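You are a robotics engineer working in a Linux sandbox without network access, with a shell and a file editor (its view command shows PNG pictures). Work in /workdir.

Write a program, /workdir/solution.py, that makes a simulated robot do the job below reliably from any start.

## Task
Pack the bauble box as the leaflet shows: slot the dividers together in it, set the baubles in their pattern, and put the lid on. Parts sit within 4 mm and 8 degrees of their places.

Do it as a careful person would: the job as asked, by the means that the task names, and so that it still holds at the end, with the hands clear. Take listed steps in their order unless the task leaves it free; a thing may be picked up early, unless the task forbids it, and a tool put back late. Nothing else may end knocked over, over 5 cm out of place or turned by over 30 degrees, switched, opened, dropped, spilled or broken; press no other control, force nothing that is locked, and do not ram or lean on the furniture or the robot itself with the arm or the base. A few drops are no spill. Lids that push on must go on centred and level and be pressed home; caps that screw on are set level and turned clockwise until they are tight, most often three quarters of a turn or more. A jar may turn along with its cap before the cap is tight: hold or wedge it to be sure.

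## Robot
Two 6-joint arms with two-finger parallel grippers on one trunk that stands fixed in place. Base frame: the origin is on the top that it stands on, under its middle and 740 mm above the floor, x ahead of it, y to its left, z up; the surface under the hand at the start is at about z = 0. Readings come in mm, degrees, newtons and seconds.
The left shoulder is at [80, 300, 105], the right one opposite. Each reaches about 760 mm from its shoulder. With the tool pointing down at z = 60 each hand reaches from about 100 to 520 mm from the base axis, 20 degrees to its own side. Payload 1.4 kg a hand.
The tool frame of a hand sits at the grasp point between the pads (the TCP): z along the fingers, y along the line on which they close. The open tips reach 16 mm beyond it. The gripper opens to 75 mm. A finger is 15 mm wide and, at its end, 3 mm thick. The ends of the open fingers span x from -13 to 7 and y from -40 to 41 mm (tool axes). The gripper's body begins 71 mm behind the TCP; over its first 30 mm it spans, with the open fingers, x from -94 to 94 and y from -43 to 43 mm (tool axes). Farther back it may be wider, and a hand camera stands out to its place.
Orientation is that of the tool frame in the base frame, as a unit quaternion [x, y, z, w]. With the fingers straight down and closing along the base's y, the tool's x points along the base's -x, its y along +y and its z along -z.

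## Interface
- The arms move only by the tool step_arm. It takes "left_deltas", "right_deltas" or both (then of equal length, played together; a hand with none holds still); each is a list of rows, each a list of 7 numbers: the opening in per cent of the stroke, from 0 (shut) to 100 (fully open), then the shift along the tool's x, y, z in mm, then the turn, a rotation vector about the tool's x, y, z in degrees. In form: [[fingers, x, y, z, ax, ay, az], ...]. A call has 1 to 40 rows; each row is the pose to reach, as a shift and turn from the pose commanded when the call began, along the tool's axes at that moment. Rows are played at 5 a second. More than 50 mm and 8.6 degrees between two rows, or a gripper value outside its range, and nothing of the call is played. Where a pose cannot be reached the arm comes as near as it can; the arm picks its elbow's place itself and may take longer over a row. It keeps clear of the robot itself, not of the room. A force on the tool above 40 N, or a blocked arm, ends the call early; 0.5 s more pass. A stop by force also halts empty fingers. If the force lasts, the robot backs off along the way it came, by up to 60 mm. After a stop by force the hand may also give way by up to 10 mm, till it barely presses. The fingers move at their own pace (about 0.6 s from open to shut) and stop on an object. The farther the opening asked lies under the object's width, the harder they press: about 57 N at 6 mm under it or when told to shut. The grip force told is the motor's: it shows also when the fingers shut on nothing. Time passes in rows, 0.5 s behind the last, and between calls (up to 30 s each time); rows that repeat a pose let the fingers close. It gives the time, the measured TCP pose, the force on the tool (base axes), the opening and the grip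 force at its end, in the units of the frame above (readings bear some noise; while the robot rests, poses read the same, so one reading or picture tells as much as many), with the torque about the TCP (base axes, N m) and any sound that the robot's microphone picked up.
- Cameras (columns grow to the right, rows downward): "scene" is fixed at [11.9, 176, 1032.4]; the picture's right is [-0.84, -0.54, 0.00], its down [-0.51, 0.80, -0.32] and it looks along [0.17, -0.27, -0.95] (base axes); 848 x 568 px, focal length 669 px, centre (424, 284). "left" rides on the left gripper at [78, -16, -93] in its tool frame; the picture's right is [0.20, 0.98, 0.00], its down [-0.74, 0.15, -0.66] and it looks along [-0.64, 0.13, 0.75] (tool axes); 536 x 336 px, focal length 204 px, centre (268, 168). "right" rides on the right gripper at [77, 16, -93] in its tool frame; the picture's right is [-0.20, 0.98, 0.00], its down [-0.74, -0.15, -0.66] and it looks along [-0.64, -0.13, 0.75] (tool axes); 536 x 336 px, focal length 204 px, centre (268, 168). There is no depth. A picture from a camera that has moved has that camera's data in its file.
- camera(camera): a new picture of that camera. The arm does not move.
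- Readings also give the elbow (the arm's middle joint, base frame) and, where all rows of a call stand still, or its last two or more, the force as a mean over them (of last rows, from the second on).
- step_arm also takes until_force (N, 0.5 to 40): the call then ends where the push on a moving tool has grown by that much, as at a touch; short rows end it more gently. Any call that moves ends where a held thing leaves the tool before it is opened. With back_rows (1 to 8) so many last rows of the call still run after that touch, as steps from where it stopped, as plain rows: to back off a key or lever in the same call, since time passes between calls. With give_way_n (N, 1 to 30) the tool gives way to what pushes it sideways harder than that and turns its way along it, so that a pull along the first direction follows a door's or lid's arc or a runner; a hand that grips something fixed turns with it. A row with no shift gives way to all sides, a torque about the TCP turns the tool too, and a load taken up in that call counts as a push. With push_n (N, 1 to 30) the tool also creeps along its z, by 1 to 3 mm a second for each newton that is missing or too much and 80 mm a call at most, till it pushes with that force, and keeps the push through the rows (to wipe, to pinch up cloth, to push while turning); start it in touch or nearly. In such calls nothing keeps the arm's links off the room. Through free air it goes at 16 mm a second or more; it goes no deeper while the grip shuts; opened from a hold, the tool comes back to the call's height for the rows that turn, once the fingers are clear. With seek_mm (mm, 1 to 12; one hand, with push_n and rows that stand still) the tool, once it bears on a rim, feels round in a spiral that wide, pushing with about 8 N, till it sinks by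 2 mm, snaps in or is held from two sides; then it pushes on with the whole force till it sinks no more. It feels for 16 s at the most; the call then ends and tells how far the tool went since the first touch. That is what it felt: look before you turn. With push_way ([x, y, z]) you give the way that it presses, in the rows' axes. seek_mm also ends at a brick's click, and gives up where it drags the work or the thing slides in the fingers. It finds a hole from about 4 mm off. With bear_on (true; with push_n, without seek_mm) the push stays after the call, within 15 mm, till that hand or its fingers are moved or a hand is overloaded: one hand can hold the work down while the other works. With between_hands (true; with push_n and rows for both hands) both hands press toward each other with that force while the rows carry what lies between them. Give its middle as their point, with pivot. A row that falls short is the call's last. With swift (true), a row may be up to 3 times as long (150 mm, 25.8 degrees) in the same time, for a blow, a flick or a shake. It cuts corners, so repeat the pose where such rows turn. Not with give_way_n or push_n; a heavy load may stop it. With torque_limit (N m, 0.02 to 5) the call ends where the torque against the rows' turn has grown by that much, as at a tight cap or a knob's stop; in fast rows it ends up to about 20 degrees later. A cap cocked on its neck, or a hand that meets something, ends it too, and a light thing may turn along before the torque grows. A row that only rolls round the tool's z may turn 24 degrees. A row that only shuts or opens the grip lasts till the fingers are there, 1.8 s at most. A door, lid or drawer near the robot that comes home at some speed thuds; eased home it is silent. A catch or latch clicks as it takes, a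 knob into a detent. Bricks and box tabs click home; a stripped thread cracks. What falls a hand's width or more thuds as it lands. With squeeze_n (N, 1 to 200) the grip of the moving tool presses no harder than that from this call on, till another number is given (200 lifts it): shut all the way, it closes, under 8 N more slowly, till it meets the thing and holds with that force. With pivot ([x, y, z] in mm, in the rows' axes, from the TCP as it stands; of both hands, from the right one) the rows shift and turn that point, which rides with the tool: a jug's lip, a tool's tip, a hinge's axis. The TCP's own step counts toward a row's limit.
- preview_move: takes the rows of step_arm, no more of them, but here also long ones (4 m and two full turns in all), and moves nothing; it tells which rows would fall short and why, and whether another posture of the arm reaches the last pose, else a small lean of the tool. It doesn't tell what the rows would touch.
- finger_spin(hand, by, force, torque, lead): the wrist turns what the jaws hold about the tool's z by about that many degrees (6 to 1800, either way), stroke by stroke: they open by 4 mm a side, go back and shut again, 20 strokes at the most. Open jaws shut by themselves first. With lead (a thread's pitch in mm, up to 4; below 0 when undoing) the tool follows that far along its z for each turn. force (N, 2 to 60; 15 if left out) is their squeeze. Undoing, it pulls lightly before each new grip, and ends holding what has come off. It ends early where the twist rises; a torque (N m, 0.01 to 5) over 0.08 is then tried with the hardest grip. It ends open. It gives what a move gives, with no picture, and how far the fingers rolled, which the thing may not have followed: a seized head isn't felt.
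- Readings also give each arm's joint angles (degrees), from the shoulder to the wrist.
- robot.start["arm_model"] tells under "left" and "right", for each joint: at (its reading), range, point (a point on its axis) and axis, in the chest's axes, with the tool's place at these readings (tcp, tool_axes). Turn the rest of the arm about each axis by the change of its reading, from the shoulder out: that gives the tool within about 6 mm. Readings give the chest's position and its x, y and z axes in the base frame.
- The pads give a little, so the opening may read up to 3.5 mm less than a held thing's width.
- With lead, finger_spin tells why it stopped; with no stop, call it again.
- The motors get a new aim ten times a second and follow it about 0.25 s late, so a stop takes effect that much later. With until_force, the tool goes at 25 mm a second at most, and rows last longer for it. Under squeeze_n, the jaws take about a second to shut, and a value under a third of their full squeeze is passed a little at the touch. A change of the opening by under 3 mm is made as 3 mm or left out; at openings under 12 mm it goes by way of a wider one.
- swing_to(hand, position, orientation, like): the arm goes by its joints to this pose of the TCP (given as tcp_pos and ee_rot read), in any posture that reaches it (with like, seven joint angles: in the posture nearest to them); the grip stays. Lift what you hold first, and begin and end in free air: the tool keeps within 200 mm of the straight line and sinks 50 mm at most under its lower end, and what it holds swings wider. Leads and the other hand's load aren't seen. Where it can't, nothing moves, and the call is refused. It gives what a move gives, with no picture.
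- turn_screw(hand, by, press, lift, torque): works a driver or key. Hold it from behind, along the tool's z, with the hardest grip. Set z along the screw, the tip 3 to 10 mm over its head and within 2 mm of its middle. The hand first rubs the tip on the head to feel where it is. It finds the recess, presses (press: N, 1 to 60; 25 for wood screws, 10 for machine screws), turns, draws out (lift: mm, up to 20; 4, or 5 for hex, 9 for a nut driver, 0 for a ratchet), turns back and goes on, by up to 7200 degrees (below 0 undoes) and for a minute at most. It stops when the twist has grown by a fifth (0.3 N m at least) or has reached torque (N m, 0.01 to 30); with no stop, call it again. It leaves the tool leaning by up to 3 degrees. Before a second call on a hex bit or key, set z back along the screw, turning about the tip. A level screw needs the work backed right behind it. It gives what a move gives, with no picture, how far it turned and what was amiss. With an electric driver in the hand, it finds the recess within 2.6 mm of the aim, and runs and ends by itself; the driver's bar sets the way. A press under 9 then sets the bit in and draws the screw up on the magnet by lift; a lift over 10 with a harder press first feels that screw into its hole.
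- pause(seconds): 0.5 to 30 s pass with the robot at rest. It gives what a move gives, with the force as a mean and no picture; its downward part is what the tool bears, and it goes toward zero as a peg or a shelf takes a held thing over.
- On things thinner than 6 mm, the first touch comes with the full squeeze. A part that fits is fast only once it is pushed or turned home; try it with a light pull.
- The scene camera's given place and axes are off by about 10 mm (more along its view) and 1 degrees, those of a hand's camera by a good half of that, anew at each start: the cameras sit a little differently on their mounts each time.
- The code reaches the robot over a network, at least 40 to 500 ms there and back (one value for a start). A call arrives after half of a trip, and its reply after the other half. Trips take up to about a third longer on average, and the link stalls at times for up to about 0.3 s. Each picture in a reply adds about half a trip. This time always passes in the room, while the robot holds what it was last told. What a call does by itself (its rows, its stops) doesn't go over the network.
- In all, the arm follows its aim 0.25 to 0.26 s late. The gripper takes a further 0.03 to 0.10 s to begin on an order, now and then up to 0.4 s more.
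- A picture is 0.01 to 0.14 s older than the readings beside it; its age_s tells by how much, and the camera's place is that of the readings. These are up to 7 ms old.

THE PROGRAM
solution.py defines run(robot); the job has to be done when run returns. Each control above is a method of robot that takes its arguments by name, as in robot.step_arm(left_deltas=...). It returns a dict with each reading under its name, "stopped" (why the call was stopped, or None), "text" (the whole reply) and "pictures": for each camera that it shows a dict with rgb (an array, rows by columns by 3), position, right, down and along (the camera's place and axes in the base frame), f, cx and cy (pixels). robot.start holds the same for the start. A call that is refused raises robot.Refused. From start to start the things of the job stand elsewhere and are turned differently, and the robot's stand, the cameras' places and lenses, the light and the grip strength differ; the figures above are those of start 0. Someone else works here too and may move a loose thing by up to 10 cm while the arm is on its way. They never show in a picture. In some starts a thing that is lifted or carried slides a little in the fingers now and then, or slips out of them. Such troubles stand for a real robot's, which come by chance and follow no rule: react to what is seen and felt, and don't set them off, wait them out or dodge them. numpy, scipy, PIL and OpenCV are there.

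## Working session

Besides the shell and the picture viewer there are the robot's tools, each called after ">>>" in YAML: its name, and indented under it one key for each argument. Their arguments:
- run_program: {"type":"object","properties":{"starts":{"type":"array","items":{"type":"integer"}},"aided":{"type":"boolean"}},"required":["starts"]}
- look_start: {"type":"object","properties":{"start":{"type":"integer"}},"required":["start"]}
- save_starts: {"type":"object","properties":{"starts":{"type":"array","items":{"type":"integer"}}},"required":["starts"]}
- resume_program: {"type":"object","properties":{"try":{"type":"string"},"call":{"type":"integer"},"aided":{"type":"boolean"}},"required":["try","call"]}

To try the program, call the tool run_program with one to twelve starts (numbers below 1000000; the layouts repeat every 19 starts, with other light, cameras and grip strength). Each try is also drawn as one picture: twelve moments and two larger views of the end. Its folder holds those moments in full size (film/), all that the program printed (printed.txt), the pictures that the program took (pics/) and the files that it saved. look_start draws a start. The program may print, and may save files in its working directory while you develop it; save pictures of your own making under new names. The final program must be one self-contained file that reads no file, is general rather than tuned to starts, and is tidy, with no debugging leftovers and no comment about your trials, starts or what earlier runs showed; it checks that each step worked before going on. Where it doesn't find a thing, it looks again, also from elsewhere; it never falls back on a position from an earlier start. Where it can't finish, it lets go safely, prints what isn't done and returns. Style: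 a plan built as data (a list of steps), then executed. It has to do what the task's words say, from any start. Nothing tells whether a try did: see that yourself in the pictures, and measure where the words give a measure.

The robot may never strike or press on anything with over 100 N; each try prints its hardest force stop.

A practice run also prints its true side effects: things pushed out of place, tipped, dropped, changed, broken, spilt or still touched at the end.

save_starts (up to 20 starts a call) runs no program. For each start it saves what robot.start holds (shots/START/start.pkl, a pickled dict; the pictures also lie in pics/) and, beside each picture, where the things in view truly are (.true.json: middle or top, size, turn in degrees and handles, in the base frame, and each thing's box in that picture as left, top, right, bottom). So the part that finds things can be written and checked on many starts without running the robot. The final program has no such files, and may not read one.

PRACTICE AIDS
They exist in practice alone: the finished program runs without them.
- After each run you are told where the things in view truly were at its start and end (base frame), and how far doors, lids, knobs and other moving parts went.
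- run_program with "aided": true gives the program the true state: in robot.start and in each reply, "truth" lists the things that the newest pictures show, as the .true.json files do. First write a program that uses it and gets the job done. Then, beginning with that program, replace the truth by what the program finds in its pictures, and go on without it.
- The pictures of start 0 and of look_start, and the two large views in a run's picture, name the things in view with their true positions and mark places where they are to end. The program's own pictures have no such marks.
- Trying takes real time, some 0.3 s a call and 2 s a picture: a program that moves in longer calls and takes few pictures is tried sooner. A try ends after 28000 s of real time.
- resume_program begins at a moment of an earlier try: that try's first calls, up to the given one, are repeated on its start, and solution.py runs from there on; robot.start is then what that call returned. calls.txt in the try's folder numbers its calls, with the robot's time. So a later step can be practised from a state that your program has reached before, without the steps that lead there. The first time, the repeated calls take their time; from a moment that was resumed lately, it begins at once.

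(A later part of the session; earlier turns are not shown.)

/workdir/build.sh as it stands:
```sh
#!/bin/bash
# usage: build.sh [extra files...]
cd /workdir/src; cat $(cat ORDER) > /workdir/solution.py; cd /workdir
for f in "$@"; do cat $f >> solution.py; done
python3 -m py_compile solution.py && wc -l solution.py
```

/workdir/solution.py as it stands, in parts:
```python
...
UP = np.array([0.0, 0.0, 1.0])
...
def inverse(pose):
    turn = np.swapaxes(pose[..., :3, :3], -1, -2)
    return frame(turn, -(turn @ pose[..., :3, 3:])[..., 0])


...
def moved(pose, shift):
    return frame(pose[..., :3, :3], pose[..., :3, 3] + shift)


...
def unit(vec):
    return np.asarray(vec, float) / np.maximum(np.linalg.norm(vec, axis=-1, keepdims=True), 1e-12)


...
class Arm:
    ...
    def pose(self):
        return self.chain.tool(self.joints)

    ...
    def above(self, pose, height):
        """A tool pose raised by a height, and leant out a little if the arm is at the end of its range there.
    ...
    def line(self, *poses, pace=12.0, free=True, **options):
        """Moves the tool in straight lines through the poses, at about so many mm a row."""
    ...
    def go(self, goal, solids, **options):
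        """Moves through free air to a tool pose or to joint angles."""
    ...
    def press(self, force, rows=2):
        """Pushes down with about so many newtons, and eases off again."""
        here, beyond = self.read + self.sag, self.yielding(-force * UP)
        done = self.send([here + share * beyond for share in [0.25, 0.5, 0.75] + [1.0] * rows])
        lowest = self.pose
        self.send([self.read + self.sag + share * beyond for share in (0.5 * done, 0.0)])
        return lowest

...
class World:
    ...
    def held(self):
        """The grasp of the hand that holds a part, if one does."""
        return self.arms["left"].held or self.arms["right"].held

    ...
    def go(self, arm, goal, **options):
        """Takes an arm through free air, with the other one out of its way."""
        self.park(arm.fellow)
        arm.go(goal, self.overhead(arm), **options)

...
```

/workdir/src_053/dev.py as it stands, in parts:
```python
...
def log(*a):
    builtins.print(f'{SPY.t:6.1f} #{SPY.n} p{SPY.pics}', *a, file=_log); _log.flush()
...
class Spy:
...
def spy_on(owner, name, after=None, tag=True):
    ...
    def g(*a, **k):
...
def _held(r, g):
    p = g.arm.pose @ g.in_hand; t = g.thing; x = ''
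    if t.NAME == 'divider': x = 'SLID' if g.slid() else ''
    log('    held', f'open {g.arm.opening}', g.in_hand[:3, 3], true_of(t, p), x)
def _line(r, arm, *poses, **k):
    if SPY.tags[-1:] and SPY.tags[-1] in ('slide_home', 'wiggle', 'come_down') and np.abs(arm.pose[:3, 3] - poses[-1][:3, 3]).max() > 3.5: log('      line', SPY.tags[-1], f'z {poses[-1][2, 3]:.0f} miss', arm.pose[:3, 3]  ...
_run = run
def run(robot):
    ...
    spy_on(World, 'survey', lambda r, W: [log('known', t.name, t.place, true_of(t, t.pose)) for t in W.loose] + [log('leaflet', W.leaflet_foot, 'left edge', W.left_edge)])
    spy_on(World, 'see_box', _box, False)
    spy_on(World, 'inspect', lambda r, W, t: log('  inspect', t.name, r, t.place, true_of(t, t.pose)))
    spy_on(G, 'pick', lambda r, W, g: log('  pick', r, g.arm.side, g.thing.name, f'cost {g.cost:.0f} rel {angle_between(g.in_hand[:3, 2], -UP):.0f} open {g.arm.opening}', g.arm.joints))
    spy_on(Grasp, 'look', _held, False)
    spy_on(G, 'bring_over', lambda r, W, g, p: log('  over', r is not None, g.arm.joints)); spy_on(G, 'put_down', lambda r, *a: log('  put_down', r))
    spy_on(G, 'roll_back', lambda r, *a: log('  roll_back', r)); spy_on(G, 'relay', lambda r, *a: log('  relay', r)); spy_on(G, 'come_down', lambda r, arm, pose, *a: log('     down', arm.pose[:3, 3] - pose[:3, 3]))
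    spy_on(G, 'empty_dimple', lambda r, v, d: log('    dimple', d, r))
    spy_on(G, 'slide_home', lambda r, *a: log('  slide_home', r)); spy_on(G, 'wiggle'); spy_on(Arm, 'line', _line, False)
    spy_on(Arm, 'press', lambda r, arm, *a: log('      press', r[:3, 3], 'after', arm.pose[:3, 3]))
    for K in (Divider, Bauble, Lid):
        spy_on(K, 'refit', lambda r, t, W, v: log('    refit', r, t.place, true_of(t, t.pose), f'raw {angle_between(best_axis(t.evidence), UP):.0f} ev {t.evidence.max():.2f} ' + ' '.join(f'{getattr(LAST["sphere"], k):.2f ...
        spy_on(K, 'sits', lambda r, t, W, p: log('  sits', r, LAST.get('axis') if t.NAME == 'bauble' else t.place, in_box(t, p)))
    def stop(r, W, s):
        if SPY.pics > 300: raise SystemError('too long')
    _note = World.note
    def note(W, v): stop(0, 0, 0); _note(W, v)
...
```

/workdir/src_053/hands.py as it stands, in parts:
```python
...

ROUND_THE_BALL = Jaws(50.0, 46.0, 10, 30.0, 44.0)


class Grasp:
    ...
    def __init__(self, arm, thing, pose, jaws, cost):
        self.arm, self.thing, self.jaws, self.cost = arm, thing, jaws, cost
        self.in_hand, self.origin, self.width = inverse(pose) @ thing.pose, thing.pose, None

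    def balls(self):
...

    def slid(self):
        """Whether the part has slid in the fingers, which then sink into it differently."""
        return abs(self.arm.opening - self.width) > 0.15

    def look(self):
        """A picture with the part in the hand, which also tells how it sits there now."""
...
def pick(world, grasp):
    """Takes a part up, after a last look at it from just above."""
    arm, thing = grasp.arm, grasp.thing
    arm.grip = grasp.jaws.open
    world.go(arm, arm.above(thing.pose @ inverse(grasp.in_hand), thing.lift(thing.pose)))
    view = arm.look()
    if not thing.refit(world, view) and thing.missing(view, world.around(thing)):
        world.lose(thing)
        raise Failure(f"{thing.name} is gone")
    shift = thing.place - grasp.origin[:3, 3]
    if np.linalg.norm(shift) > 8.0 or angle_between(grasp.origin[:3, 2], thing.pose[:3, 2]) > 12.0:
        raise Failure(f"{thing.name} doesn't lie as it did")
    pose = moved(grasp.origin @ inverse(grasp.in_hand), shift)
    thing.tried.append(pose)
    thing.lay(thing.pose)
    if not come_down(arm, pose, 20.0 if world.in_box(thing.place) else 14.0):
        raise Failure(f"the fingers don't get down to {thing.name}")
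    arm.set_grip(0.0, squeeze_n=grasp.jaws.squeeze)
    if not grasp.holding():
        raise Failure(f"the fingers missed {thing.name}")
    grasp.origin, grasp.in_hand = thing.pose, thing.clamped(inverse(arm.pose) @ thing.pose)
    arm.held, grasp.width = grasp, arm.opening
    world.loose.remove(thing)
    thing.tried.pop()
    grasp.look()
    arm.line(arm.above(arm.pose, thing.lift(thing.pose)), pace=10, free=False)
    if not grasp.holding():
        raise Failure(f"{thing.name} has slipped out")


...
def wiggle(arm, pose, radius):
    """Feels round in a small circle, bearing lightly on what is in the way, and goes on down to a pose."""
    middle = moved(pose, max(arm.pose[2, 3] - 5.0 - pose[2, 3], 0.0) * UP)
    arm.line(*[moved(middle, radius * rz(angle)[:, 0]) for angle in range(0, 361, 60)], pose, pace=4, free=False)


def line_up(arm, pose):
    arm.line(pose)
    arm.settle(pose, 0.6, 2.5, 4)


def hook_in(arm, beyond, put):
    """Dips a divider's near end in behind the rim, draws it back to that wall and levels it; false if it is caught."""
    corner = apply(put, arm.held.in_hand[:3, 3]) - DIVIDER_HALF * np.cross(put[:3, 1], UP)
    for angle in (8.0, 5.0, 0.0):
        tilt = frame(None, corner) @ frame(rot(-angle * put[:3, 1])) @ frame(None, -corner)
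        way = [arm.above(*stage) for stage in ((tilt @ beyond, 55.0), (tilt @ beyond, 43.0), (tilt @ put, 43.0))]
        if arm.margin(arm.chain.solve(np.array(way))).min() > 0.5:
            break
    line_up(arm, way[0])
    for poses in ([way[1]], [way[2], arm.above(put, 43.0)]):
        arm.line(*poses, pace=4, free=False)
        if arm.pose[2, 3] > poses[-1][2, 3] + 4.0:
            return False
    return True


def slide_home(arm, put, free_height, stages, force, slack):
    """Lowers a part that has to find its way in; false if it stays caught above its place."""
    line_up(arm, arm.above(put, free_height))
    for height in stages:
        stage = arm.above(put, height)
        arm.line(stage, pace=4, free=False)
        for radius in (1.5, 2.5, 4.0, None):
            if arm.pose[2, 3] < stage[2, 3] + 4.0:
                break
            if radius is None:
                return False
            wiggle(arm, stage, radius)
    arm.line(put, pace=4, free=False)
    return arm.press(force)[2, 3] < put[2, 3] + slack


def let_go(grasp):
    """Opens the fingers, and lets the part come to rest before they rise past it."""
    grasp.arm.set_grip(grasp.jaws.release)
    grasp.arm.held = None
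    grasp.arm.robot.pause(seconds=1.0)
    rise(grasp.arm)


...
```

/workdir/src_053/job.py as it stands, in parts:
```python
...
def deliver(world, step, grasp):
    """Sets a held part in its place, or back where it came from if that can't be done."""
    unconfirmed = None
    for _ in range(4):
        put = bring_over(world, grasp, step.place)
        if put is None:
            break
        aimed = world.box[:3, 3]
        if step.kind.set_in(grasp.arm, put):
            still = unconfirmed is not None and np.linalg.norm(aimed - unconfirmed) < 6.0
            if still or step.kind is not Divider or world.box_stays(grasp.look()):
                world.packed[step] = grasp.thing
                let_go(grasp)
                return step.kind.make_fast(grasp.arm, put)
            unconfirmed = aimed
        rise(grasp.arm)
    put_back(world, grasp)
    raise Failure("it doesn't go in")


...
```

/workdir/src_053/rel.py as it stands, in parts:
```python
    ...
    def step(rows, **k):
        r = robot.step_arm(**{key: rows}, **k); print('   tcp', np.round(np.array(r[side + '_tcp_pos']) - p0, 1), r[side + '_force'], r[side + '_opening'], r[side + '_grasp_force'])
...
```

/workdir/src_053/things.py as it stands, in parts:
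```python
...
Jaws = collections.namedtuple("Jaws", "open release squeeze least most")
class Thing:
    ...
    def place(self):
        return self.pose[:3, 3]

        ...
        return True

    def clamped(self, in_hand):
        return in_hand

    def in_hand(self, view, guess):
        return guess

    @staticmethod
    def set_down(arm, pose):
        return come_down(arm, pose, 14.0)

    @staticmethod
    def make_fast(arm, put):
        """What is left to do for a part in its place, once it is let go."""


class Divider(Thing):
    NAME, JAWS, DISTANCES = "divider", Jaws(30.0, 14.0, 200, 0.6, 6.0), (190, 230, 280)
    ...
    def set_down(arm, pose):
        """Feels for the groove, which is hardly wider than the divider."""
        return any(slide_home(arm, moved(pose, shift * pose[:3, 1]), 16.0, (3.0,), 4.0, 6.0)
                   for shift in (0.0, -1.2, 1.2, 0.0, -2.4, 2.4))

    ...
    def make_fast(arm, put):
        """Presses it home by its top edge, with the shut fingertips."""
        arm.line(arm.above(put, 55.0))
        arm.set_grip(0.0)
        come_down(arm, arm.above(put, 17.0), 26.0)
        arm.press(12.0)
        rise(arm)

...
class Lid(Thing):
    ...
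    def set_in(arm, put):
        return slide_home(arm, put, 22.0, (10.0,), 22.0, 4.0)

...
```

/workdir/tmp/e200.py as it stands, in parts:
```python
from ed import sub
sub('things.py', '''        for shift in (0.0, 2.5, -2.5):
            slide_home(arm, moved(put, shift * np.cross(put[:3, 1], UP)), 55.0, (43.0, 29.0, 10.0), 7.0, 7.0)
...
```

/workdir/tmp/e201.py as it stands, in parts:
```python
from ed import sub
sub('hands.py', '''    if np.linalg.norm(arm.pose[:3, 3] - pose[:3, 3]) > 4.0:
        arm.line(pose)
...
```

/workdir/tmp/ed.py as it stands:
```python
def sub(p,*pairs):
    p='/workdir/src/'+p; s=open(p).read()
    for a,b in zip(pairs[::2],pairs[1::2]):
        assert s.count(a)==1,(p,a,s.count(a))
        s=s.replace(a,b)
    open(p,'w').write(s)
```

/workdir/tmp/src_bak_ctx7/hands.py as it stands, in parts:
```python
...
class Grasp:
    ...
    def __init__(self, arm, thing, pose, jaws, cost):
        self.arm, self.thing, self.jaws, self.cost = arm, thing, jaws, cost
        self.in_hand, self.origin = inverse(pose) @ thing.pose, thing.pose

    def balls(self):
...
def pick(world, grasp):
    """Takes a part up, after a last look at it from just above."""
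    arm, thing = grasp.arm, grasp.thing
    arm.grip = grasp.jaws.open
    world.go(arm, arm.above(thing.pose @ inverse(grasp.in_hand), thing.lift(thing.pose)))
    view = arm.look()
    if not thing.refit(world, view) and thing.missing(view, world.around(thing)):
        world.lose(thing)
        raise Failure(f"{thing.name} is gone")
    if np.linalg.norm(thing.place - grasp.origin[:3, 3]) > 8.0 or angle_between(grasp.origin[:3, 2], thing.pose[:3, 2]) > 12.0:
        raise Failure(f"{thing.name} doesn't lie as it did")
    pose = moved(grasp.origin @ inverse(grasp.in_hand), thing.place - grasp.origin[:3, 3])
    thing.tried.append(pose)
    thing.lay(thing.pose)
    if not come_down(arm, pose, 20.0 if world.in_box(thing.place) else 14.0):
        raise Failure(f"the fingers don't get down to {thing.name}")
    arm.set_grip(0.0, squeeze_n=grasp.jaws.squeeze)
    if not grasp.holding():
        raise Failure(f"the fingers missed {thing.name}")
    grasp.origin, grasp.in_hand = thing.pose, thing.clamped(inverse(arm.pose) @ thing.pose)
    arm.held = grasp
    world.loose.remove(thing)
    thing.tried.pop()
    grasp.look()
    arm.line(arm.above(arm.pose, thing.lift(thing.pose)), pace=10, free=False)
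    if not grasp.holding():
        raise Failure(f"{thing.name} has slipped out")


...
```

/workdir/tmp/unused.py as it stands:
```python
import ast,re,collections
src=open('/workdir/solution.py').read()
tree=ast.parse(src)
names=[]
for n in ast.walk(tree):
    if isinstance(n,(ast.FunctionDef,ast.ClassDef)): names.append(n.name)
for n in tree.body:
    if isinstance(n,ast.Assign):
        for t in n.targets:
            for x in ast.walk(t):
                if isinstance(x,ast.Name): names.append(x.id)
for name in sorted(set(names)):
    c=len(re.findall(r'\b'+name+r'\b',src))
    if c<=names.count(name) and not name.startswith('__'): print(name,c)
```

```bash
cd /workdir; grep -E "line (slide_home|wiggle) z 5[0-9]" runs/052_start42/dev.txt runs/052_start53/dev.txt runs/035_start1022/dev.txt | cut -c1-140
cd tmp; cat > e1.py <<'EOF'
from ed import sub
sub('hands.py', '''        self.in_hand, self.origin, self.width = inverse(pose) @ thing.pose, thing.pose, None
''', '''        self.in_hand, self.origin = inverse(pose) @ thing.pose, thing.pose
''')
sub('hands.py', '''    def slid(self):
        """Whether the part has slid in the fingers, which then sink into it differently."""
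        return abs(self.arm.opening - self.width) > 0.15

''', '')
sub('hands.py', '''    arm.held, grasp.width = grasp, arm.opening
''', '''    arm.held = grasp
''')
sub('hands.py', '''def slide_home(arm, put, free_height, stages, force, slack):
    """Lowers a part that has to find its way in; false if it stays caught above its place."""
    line_up(arm, arm.above(put, free_height))
    for height in stages:
        stage = arm.above(put, height)
        arm.line(stage, pace=4, free=False)
        for radius in (1.5, 2.5, 4.0, None):
            if arm.pose[2, 3] < stage[2, 3] + 4.0:
                break
            if radius is None:
                return False
            wiggle(arm, stage, radius)
    arm.line(put, pace=4, free=False)
    return arm.press(force)[2, 3] < put[2, 3] + slack
''', '''def work_down(arm, pose):
    """Lowers a part, feeling round while it is caught; gives how far it stays above the pose, at first and at last."""
    arm.line(pose, pace=4, free=False)
    first = arm.pose[2, 3] - pose[2, 3]
    for radius in (1.5, 2.5, 4.0):
        if arm.pose[2, 3] > pose[2, 3] + CAUGHT:
            wiggle(arm, pose, radius)
    return first, arm.pose[2, 3] - pose[2, 3]


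def slide_home(arm, put, free_height, stage, force, slack):
    """Lowers a part that has to find its way in; false if it stays caught above its place."""
    line_up(arm, arm.above(put, free_height))
    if work_down(arm, arm.above(put, stage))[1] > CAUGHT:
        return False
    arm.line(put, pace=4, free=False)
    return arm.press(force)[2, 3] < put[2, 3] + slack
''')
sub('hands.py', '''        if arm.pose[2, 3] > poses[-1][2, 3] + 4.0:
''', '''        if arm.pose[2, 3] > poses[-1][2, 3] + CAUGHT:
''')
sub('hands.py', '''ROUND_THE_BALL = Jaws(50.0, 46.0, 10, 30.0, 44.0)
''', '''ROUND_THE_BALL = Jaws(50.0, 46.0, 10, 30.0, 44.0)
CAUGHT = 4.0  # a tool that stays so far above its aim bears on something
''')
sub('things.py', '''16.0, (3.0,), 4.0, 6.0)''', '''16.0, 3.0, 4.0, 6.0)''')
sub('things.py', '''slide_home(arm, put, 22.0, (10.0,), 22.0, 4.0)''', '''slide_home(arm, put, 22.0, 10.0, 22.0, 4.0)''')
sub('things.py', '''    @staticmethod
    def set_in(arm, put):
        """Lowers it till its slot holds it. One that has slid in the fingers goes in cocked, and sticks early."""
        for play in (2.0, 4.5):
            shift = play * unit(np.cross(put[:3, 1], UP))
            if hook_in(arm, moved(put, shift), moved(put, -shift)):
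                slide_home(arm, moved(put, -shift), 43.0, (29.0, 10.0), 7.0, 7.0)
                return arm.pose[2, 3] < put[2, 3] + (36.0 if arm.held.slid() else 15.0)
        return False
''', '''    def set_in(self, arm, put):
        """Brings it in behind the rim, and lowers it till its slot holds it."""
        for play in (2.0, 4.5):
            shift = play * unit(np.cross(put[:3, 1], UP))
            if hook_in(arm, moved(put, shift), moved(put, -shift)):
                return self.slide_down(arm, moved(put, -shift))
        return False

    def slide_down(self, arm, put):
        """False if it bears on something beside its slot, as a green one does that stands fast half way down.

        One that has turned in the fingers wedges in its slot, and rights itself once it is let go.
        """
        line_up(arm, arm.above(put, 43.0))
        _, last = work_down(arm, arm.above(put, 29.0))
        if last > CAUGHT:
            return last < 9.5
        first, last = work_down(arm, arm.above(put, 10.0))
        if last > CAUGHT:
            return self.colour == "red" or last < 6.0 or last < first - 1.3
        arm.line(put, pace=4, free=False)
        arm.press(7.0)
        return True
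''')
sub('job.py', '''        if step.kind.set_in(grasp.arm, put):
''', '''        if grasp.thing.set_in(grasp.arm, put):
''')
sub('job.py', '''                world.packed[step] = grasp.thing
                let_go(grasp)
                return step.kind.make_fast(grasp.arm, put)
''', '''                world.packed[step] = grasp.thing
                put = moved(put, (grasp.arm.pose - put)[:3, 3] * [1, 1, 0])
                let_go(grasp)
                return step.kind.make_fast(grasp.arm, put)
''')
sub('dev.py', '''    if t.NAME == 'divider': x = 'SLID' if g.slid() else ''
''', '')
sub('dev.py', '''in ('slide_home', 'wiggle', 'come_down')''', '''in ('slide_home', 'wiggle', 'come_down', 'work_down', 'hook_in')''')
sub('dev.py', '''spy_on(G, 'wiggle');''', '''spy_on(G, 'wiggle'); spy_on(G, 'work_down'); spy_on(G, 'hook_in', lambda r, *a: log('  hook', r)); spy_on(Divider, 'slide_down', lambda r, *a: log('  slide_down', r));''')
EOF
python3 e1.py; cd ..; grep -n "slid()\|\.width" src/*.py | grep -v inj; ./build.sh; awk 'length>120' solution.py; python3 tmp/unused.py; cat tmp/t44.py | head -60
```

```text
runs/052_start42/dev.txt: 244.4 #117 p25       line slide_home z 52 miss [1.  0.8 8.8] [-0.5 -0.5  0.1] F [-0.6, -1.3, 10.2]
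runs/052_start42/dev.txt: 247.4 #118 p25       line wiggle z 52 miss [2.6 0.3 8.6] [ 0.1 -1.  -0.1] F [-0.6, -1.4, 8.4]
runs/052_start42/dev.txt: 250.4 #119 p25       line wiggle z 52 miss [ 2.8 -0.7  8.9] [ 0.7 -1.2 -0.5] F [0.3, 0.6, 4.9]
runs/052_start42/dev.txt: 254.2 #120 p25       line wiggle z 52 miss [ 3.4 -0.9  8.8] [ 0.4 -1.  -0.3] F [1.2, -2.3, 6.7]
runs/052_start53/dev.txt: 235.7 #139 p26       line slide_home z 52 miss [ 0.8  0.4 10.3] [ 0.5 -0.5 -0.2] F [3.1, 4.7, 5.0]
runs/052_start53/dev.txt: 238.5 #140 p26       line wiggle z 52 miss [ 0.9  1.  10.2] [ 0.4 -0.5 -0.1] F [4.3, 5.4, 4.5]
runs/052_start53/dev.txt: 241.3 #141 p26       line wiggle z 52 miss [0.6 1.3 9.6] [ 0.6 -0.9 -0.2] F [1.1, 1.1, 3.9]
runs/052_start53/dev.txt: 244.1 #142 p26       line wiggle z 52 miss [ 2.2  2.6 10.4] [ 1.  -1.  -0.4] F [4.6, 4.2, 5.6]
runs/035_start1022/dev.txt: 236.4 #133 p36       line slide_home z 51 miss [-2.2 -1.7 10. ] [ 0.  -0.3  0.1] F [4.6, 4.1, 4.6]
src/view.py:48:        self.height, self.width = self.rgb.shape[:2]
src/view.py:90:        return ((pixels[..., 0] > border) & (pixels[..., 0] < self.width - 1 - border)
2537 solution.py
"""whole job on the kinematic mock, perception replaced by truth"""
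from mock import *
import time, builtins
import lib
G=lib.__dict__
Mock.pause=lambda s,seconds:None
class DV:
    def hide(s,p): pass
def look(arm):
    v=DV(); v.pose,v.tool,v.arm=arm.pose@arm.mount,arm.pose,arm; arm.robot.t+=.3; arm.robot.pics+=1; return v
Arm.look=look; World.note=lambda W,v:None; World.see_box=lambda W,v,**k:W.box; World.see_cells=lambda *a:None; World.see_table=lambda *a:None
Grasp.holding=lambda g:True; World.box_stays=lambda *a:True
for K in (Divider,Bauble,Lid):
    K.in_hand=lambda t,v,g:g; K.refit=lambda *a:True
def bref(t,W,v):
    tl=t.tilt; tl=min((0,29,61,90,119),key=lambda x:abs(x-tl)) if tl>7 else 0
    t.pose=frame(turn_onto(rz(bearing_of(t.axis))@ry(tl)@UP),t.place); t.n=getattr(t,'n',0)+1; return True
Bauble.refit=bref; Bauble.sure=lambda t:t.tilt<1 or t.n%2==0
def sits(t,W,p): W.look_at_box(p[:3,3],t.DISTANCES); return True
for K in (Divider,Bauble,Lid): K.sits=sits
G['empty_dimple']=lambda v,d:d
OUT=[]
_pick=G['pick']
def pk(W,g):
    OUT.append(f"{'~' if g.jaws is ROUND_THE_BALL else ''}{g.thing.colour[0]}{g.arm.side[0].upper()}{g.cost:.0f}"); _pick(W,g)
G['pick']=pk; G['print']=lambda *a:OUT.append('\n     <'+' '.join(map(str,a))+'>')
def setup(i,rng,shake=0):
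    r=Mock(i); r.pics=0; W=World(r,PLAN); seen={}
    J=float(os.environ.get('J4',0))
    if J:
        for a in W.arms.values():
            v=np.zeros(19); v[3]=J; v[14]=4.3*J; v[4]=rng.normal()*2.5; v[5]=rng.normal()*2.5; v[15]=rng.normal()*5; a.correct(v)
    for t in truth(i)+truth(i,'left')+truth(i,'right'): seen[(t['name'],tuple(t['centre']))]=t
    for (n,c),t in seen.items():
        c=np.array(c,float)
        if n=='bauble box': W.box=flat_pose(c[0],c[1],0,t['yaw'])
        if 'divider' in n: W.loose.append(Divider(n.split()[0],flat_pose(c[0],c[1],6,t['yaw'])))
        if n=='window lid': W.loose.append(Lid('pink',flat_pose(c[0],c[1],16,t['yaw'])))
        if n.endswith('bauble'):
            ax=rz(rng.random()*360)@ry(t['tilt'])@UP
            W.loose.append(Bauble(n.split()[0],frame(turn_onto(ax),c-3*ax),1))
    W.place_board('red'); W.place_board('green'); W.left_edge=max(580,W.boards['red'][1,3]+200 if 'red' in W.boards else 0)
    if shake:
        for _ in range(50):
            b=moved(W.box,rz(rng.random()*360)@[rng.uniform(60,100),0,0]); old=W.box; W.box=frame(None,[3000,0,0])
            pts=apply(b,grid(*[np.linspace(-72,72,9)]*2,(10,)).T); ok=W.around().gaps(pts).min()>3; W.box=b if ok else old
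            if ok: break
    return W
if __name__=='__main__':
  rng=np.random.default_rng(int(sys.argv[2]) if len(sys.argv)>2 else 0)
  for i in eval(sys.argv[1]):
    W=setup(i,rng,len(sys.argv)>3); OUT.clear(); t0=time.time()
    for step in PLAN:
        if W.wanted(step.kind,step.colour)>len(W.known(step.kind,step.colour)): OUT.append('?'); W.packed[step]=step.kind(step.colour,W.box@step.place,1.); W.done.add(step)
    work(W); clear_hands(W)
    if len(W.done)<len(PLAN): OUT.append('FAILED')
    builtins.print(i,W.box[:2,3].round(),' '.join(OUT[:40]),f't {W.robot.t:.0f} pics {W.robot.pics} cpu {time.time()-t0:.0f}',flush=True)
```

```bash
cd /workdir; (cd tmp; timeout 500 python3 t44.py "[0,5,8]" 2>&1 | tail -8); sed -n 1,30p solution.py; grep -n -i -E "trial|earlier run|debug|truth|pickle|open\(|import " solution.py; grep -n "#" solution.py | head -60
```

```text
0 [ 242. -104.] rL6 rL5 gR5 gR5 sR4 gR0 ~gR4 gR0 gR1 gR0 rR0 rR0 rR0 rR0 pL4 t 520 pics 88 cpu 16
5 [352.  47.] rL3 rL4 gR6 gR10 ~sR54 ~sR6 sR1 gR2 gR1 gR1 gR2 rR2 rR1 rR1 rR4 pL2 t 578 pics 93 cpu 17
8 [350. 145.] rL3 rL3 gL12 gR14 sL2 gL1 gL0 gL0 gR4 rL1 rL4 rL2 rR2 pL1 t 535 pics 83 cpu 7
"""Packs the bauble box: four dividers, nine baubles and the lid, as the steps in PLAN list them.

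The arms first calibrate themselves on the box and find the parts with their hand cameras. For each step a hand
looks at a part, takes it, looks at the box from above it, sets it in and looks whether it sits right.
"""
import collections
import itertools

import cv2
import numpy as np
from scipy.ndimage import median_filter, uniform_filter1d
from scipy.spatial.transform import Rotation


# Geometry. Lengths are in mm and angles in degrees; poses are 4 x 4 matrices, or stacks of them.

UP = np.array([0.0, 0.0, 1.0])
DOWN = np.diag([-1.0, 1.0, -1.0])


def rot(vec):
    return cv2.Rodrigues(np.radians(np.asarray(vec, float)))[0]


def rotvec(matrix):
    sine = np.array([matrix[2, 1] - matrix[1, 2], matrix[0, 2] - matrix[2, 0], matrix[1, 0] - matrix[0, 1]]) / 2
    size, cosine = np.linalg.norm(sine), (np.trace(matrix) - 1) / 2
    if cosine < -0.9:
        return np.degrees(Rotation.from_matrix(matrix).as_rotvec())
    return sine * np.degrees(np.arctan2(size, cosine)) / max(size, 1e-12)
6:import collections
7:import itertools
9:import cv2
10:import numpy as np
11:from scipy.ndimage import median_filter, uniform_filter1d
12:from scipy.spatial.transform import Rotation
15:# Geometry. Lengths are in mm and angles in degrees; poses are 4 x 4 matrices, or stacks of them.
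180:# Pictures and their colours.
315:# Fitting edge models to pictures.
446:# Seeing the box.
536:# Calibrating the arms and their cameras.
692:# Seeing the baubles.
913:# Seeing the dividers.
973:# Seeing the lid.
1010:# Shapes to keep clear of.
1060:# Moving an arm.
1312:# Choosing postures.
1353:# The parts: how each kind is seen, held, set in and checked.
1717:# What is known of the table.
2074:# Picking up and setting down.
2077:CAUGHT = 4.0  # a tool that stays so far above its aim bears on something
2320:# The plan, and working through it.
```

```bash
cd /workdir; ./build.sh; cp solution.py tmp/solution_056.py; rm -rf src_056; cp -r src src_056; tail -15 solution.py
```

```text
2537 solution.py
            print(f"{step.name}: {trouble}")
            failures[step], in_a_row = failures[step] + 1, in_a_row + 1


def run(robot):
    world = World(robot, PLAN)
    for stage in (World.survey, work, clear_hands):
        for _ in range(3):
            try:
                stage(world)
                break
            except (Failure, robot.Refused) as trouble:
                print(trouble)
    undone = [step.name for step in PLAN if step not in world.done or world.packed[step].askew]
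    print("Not done: " + "; ".join(undone) if undone else "The box is packed.")
```

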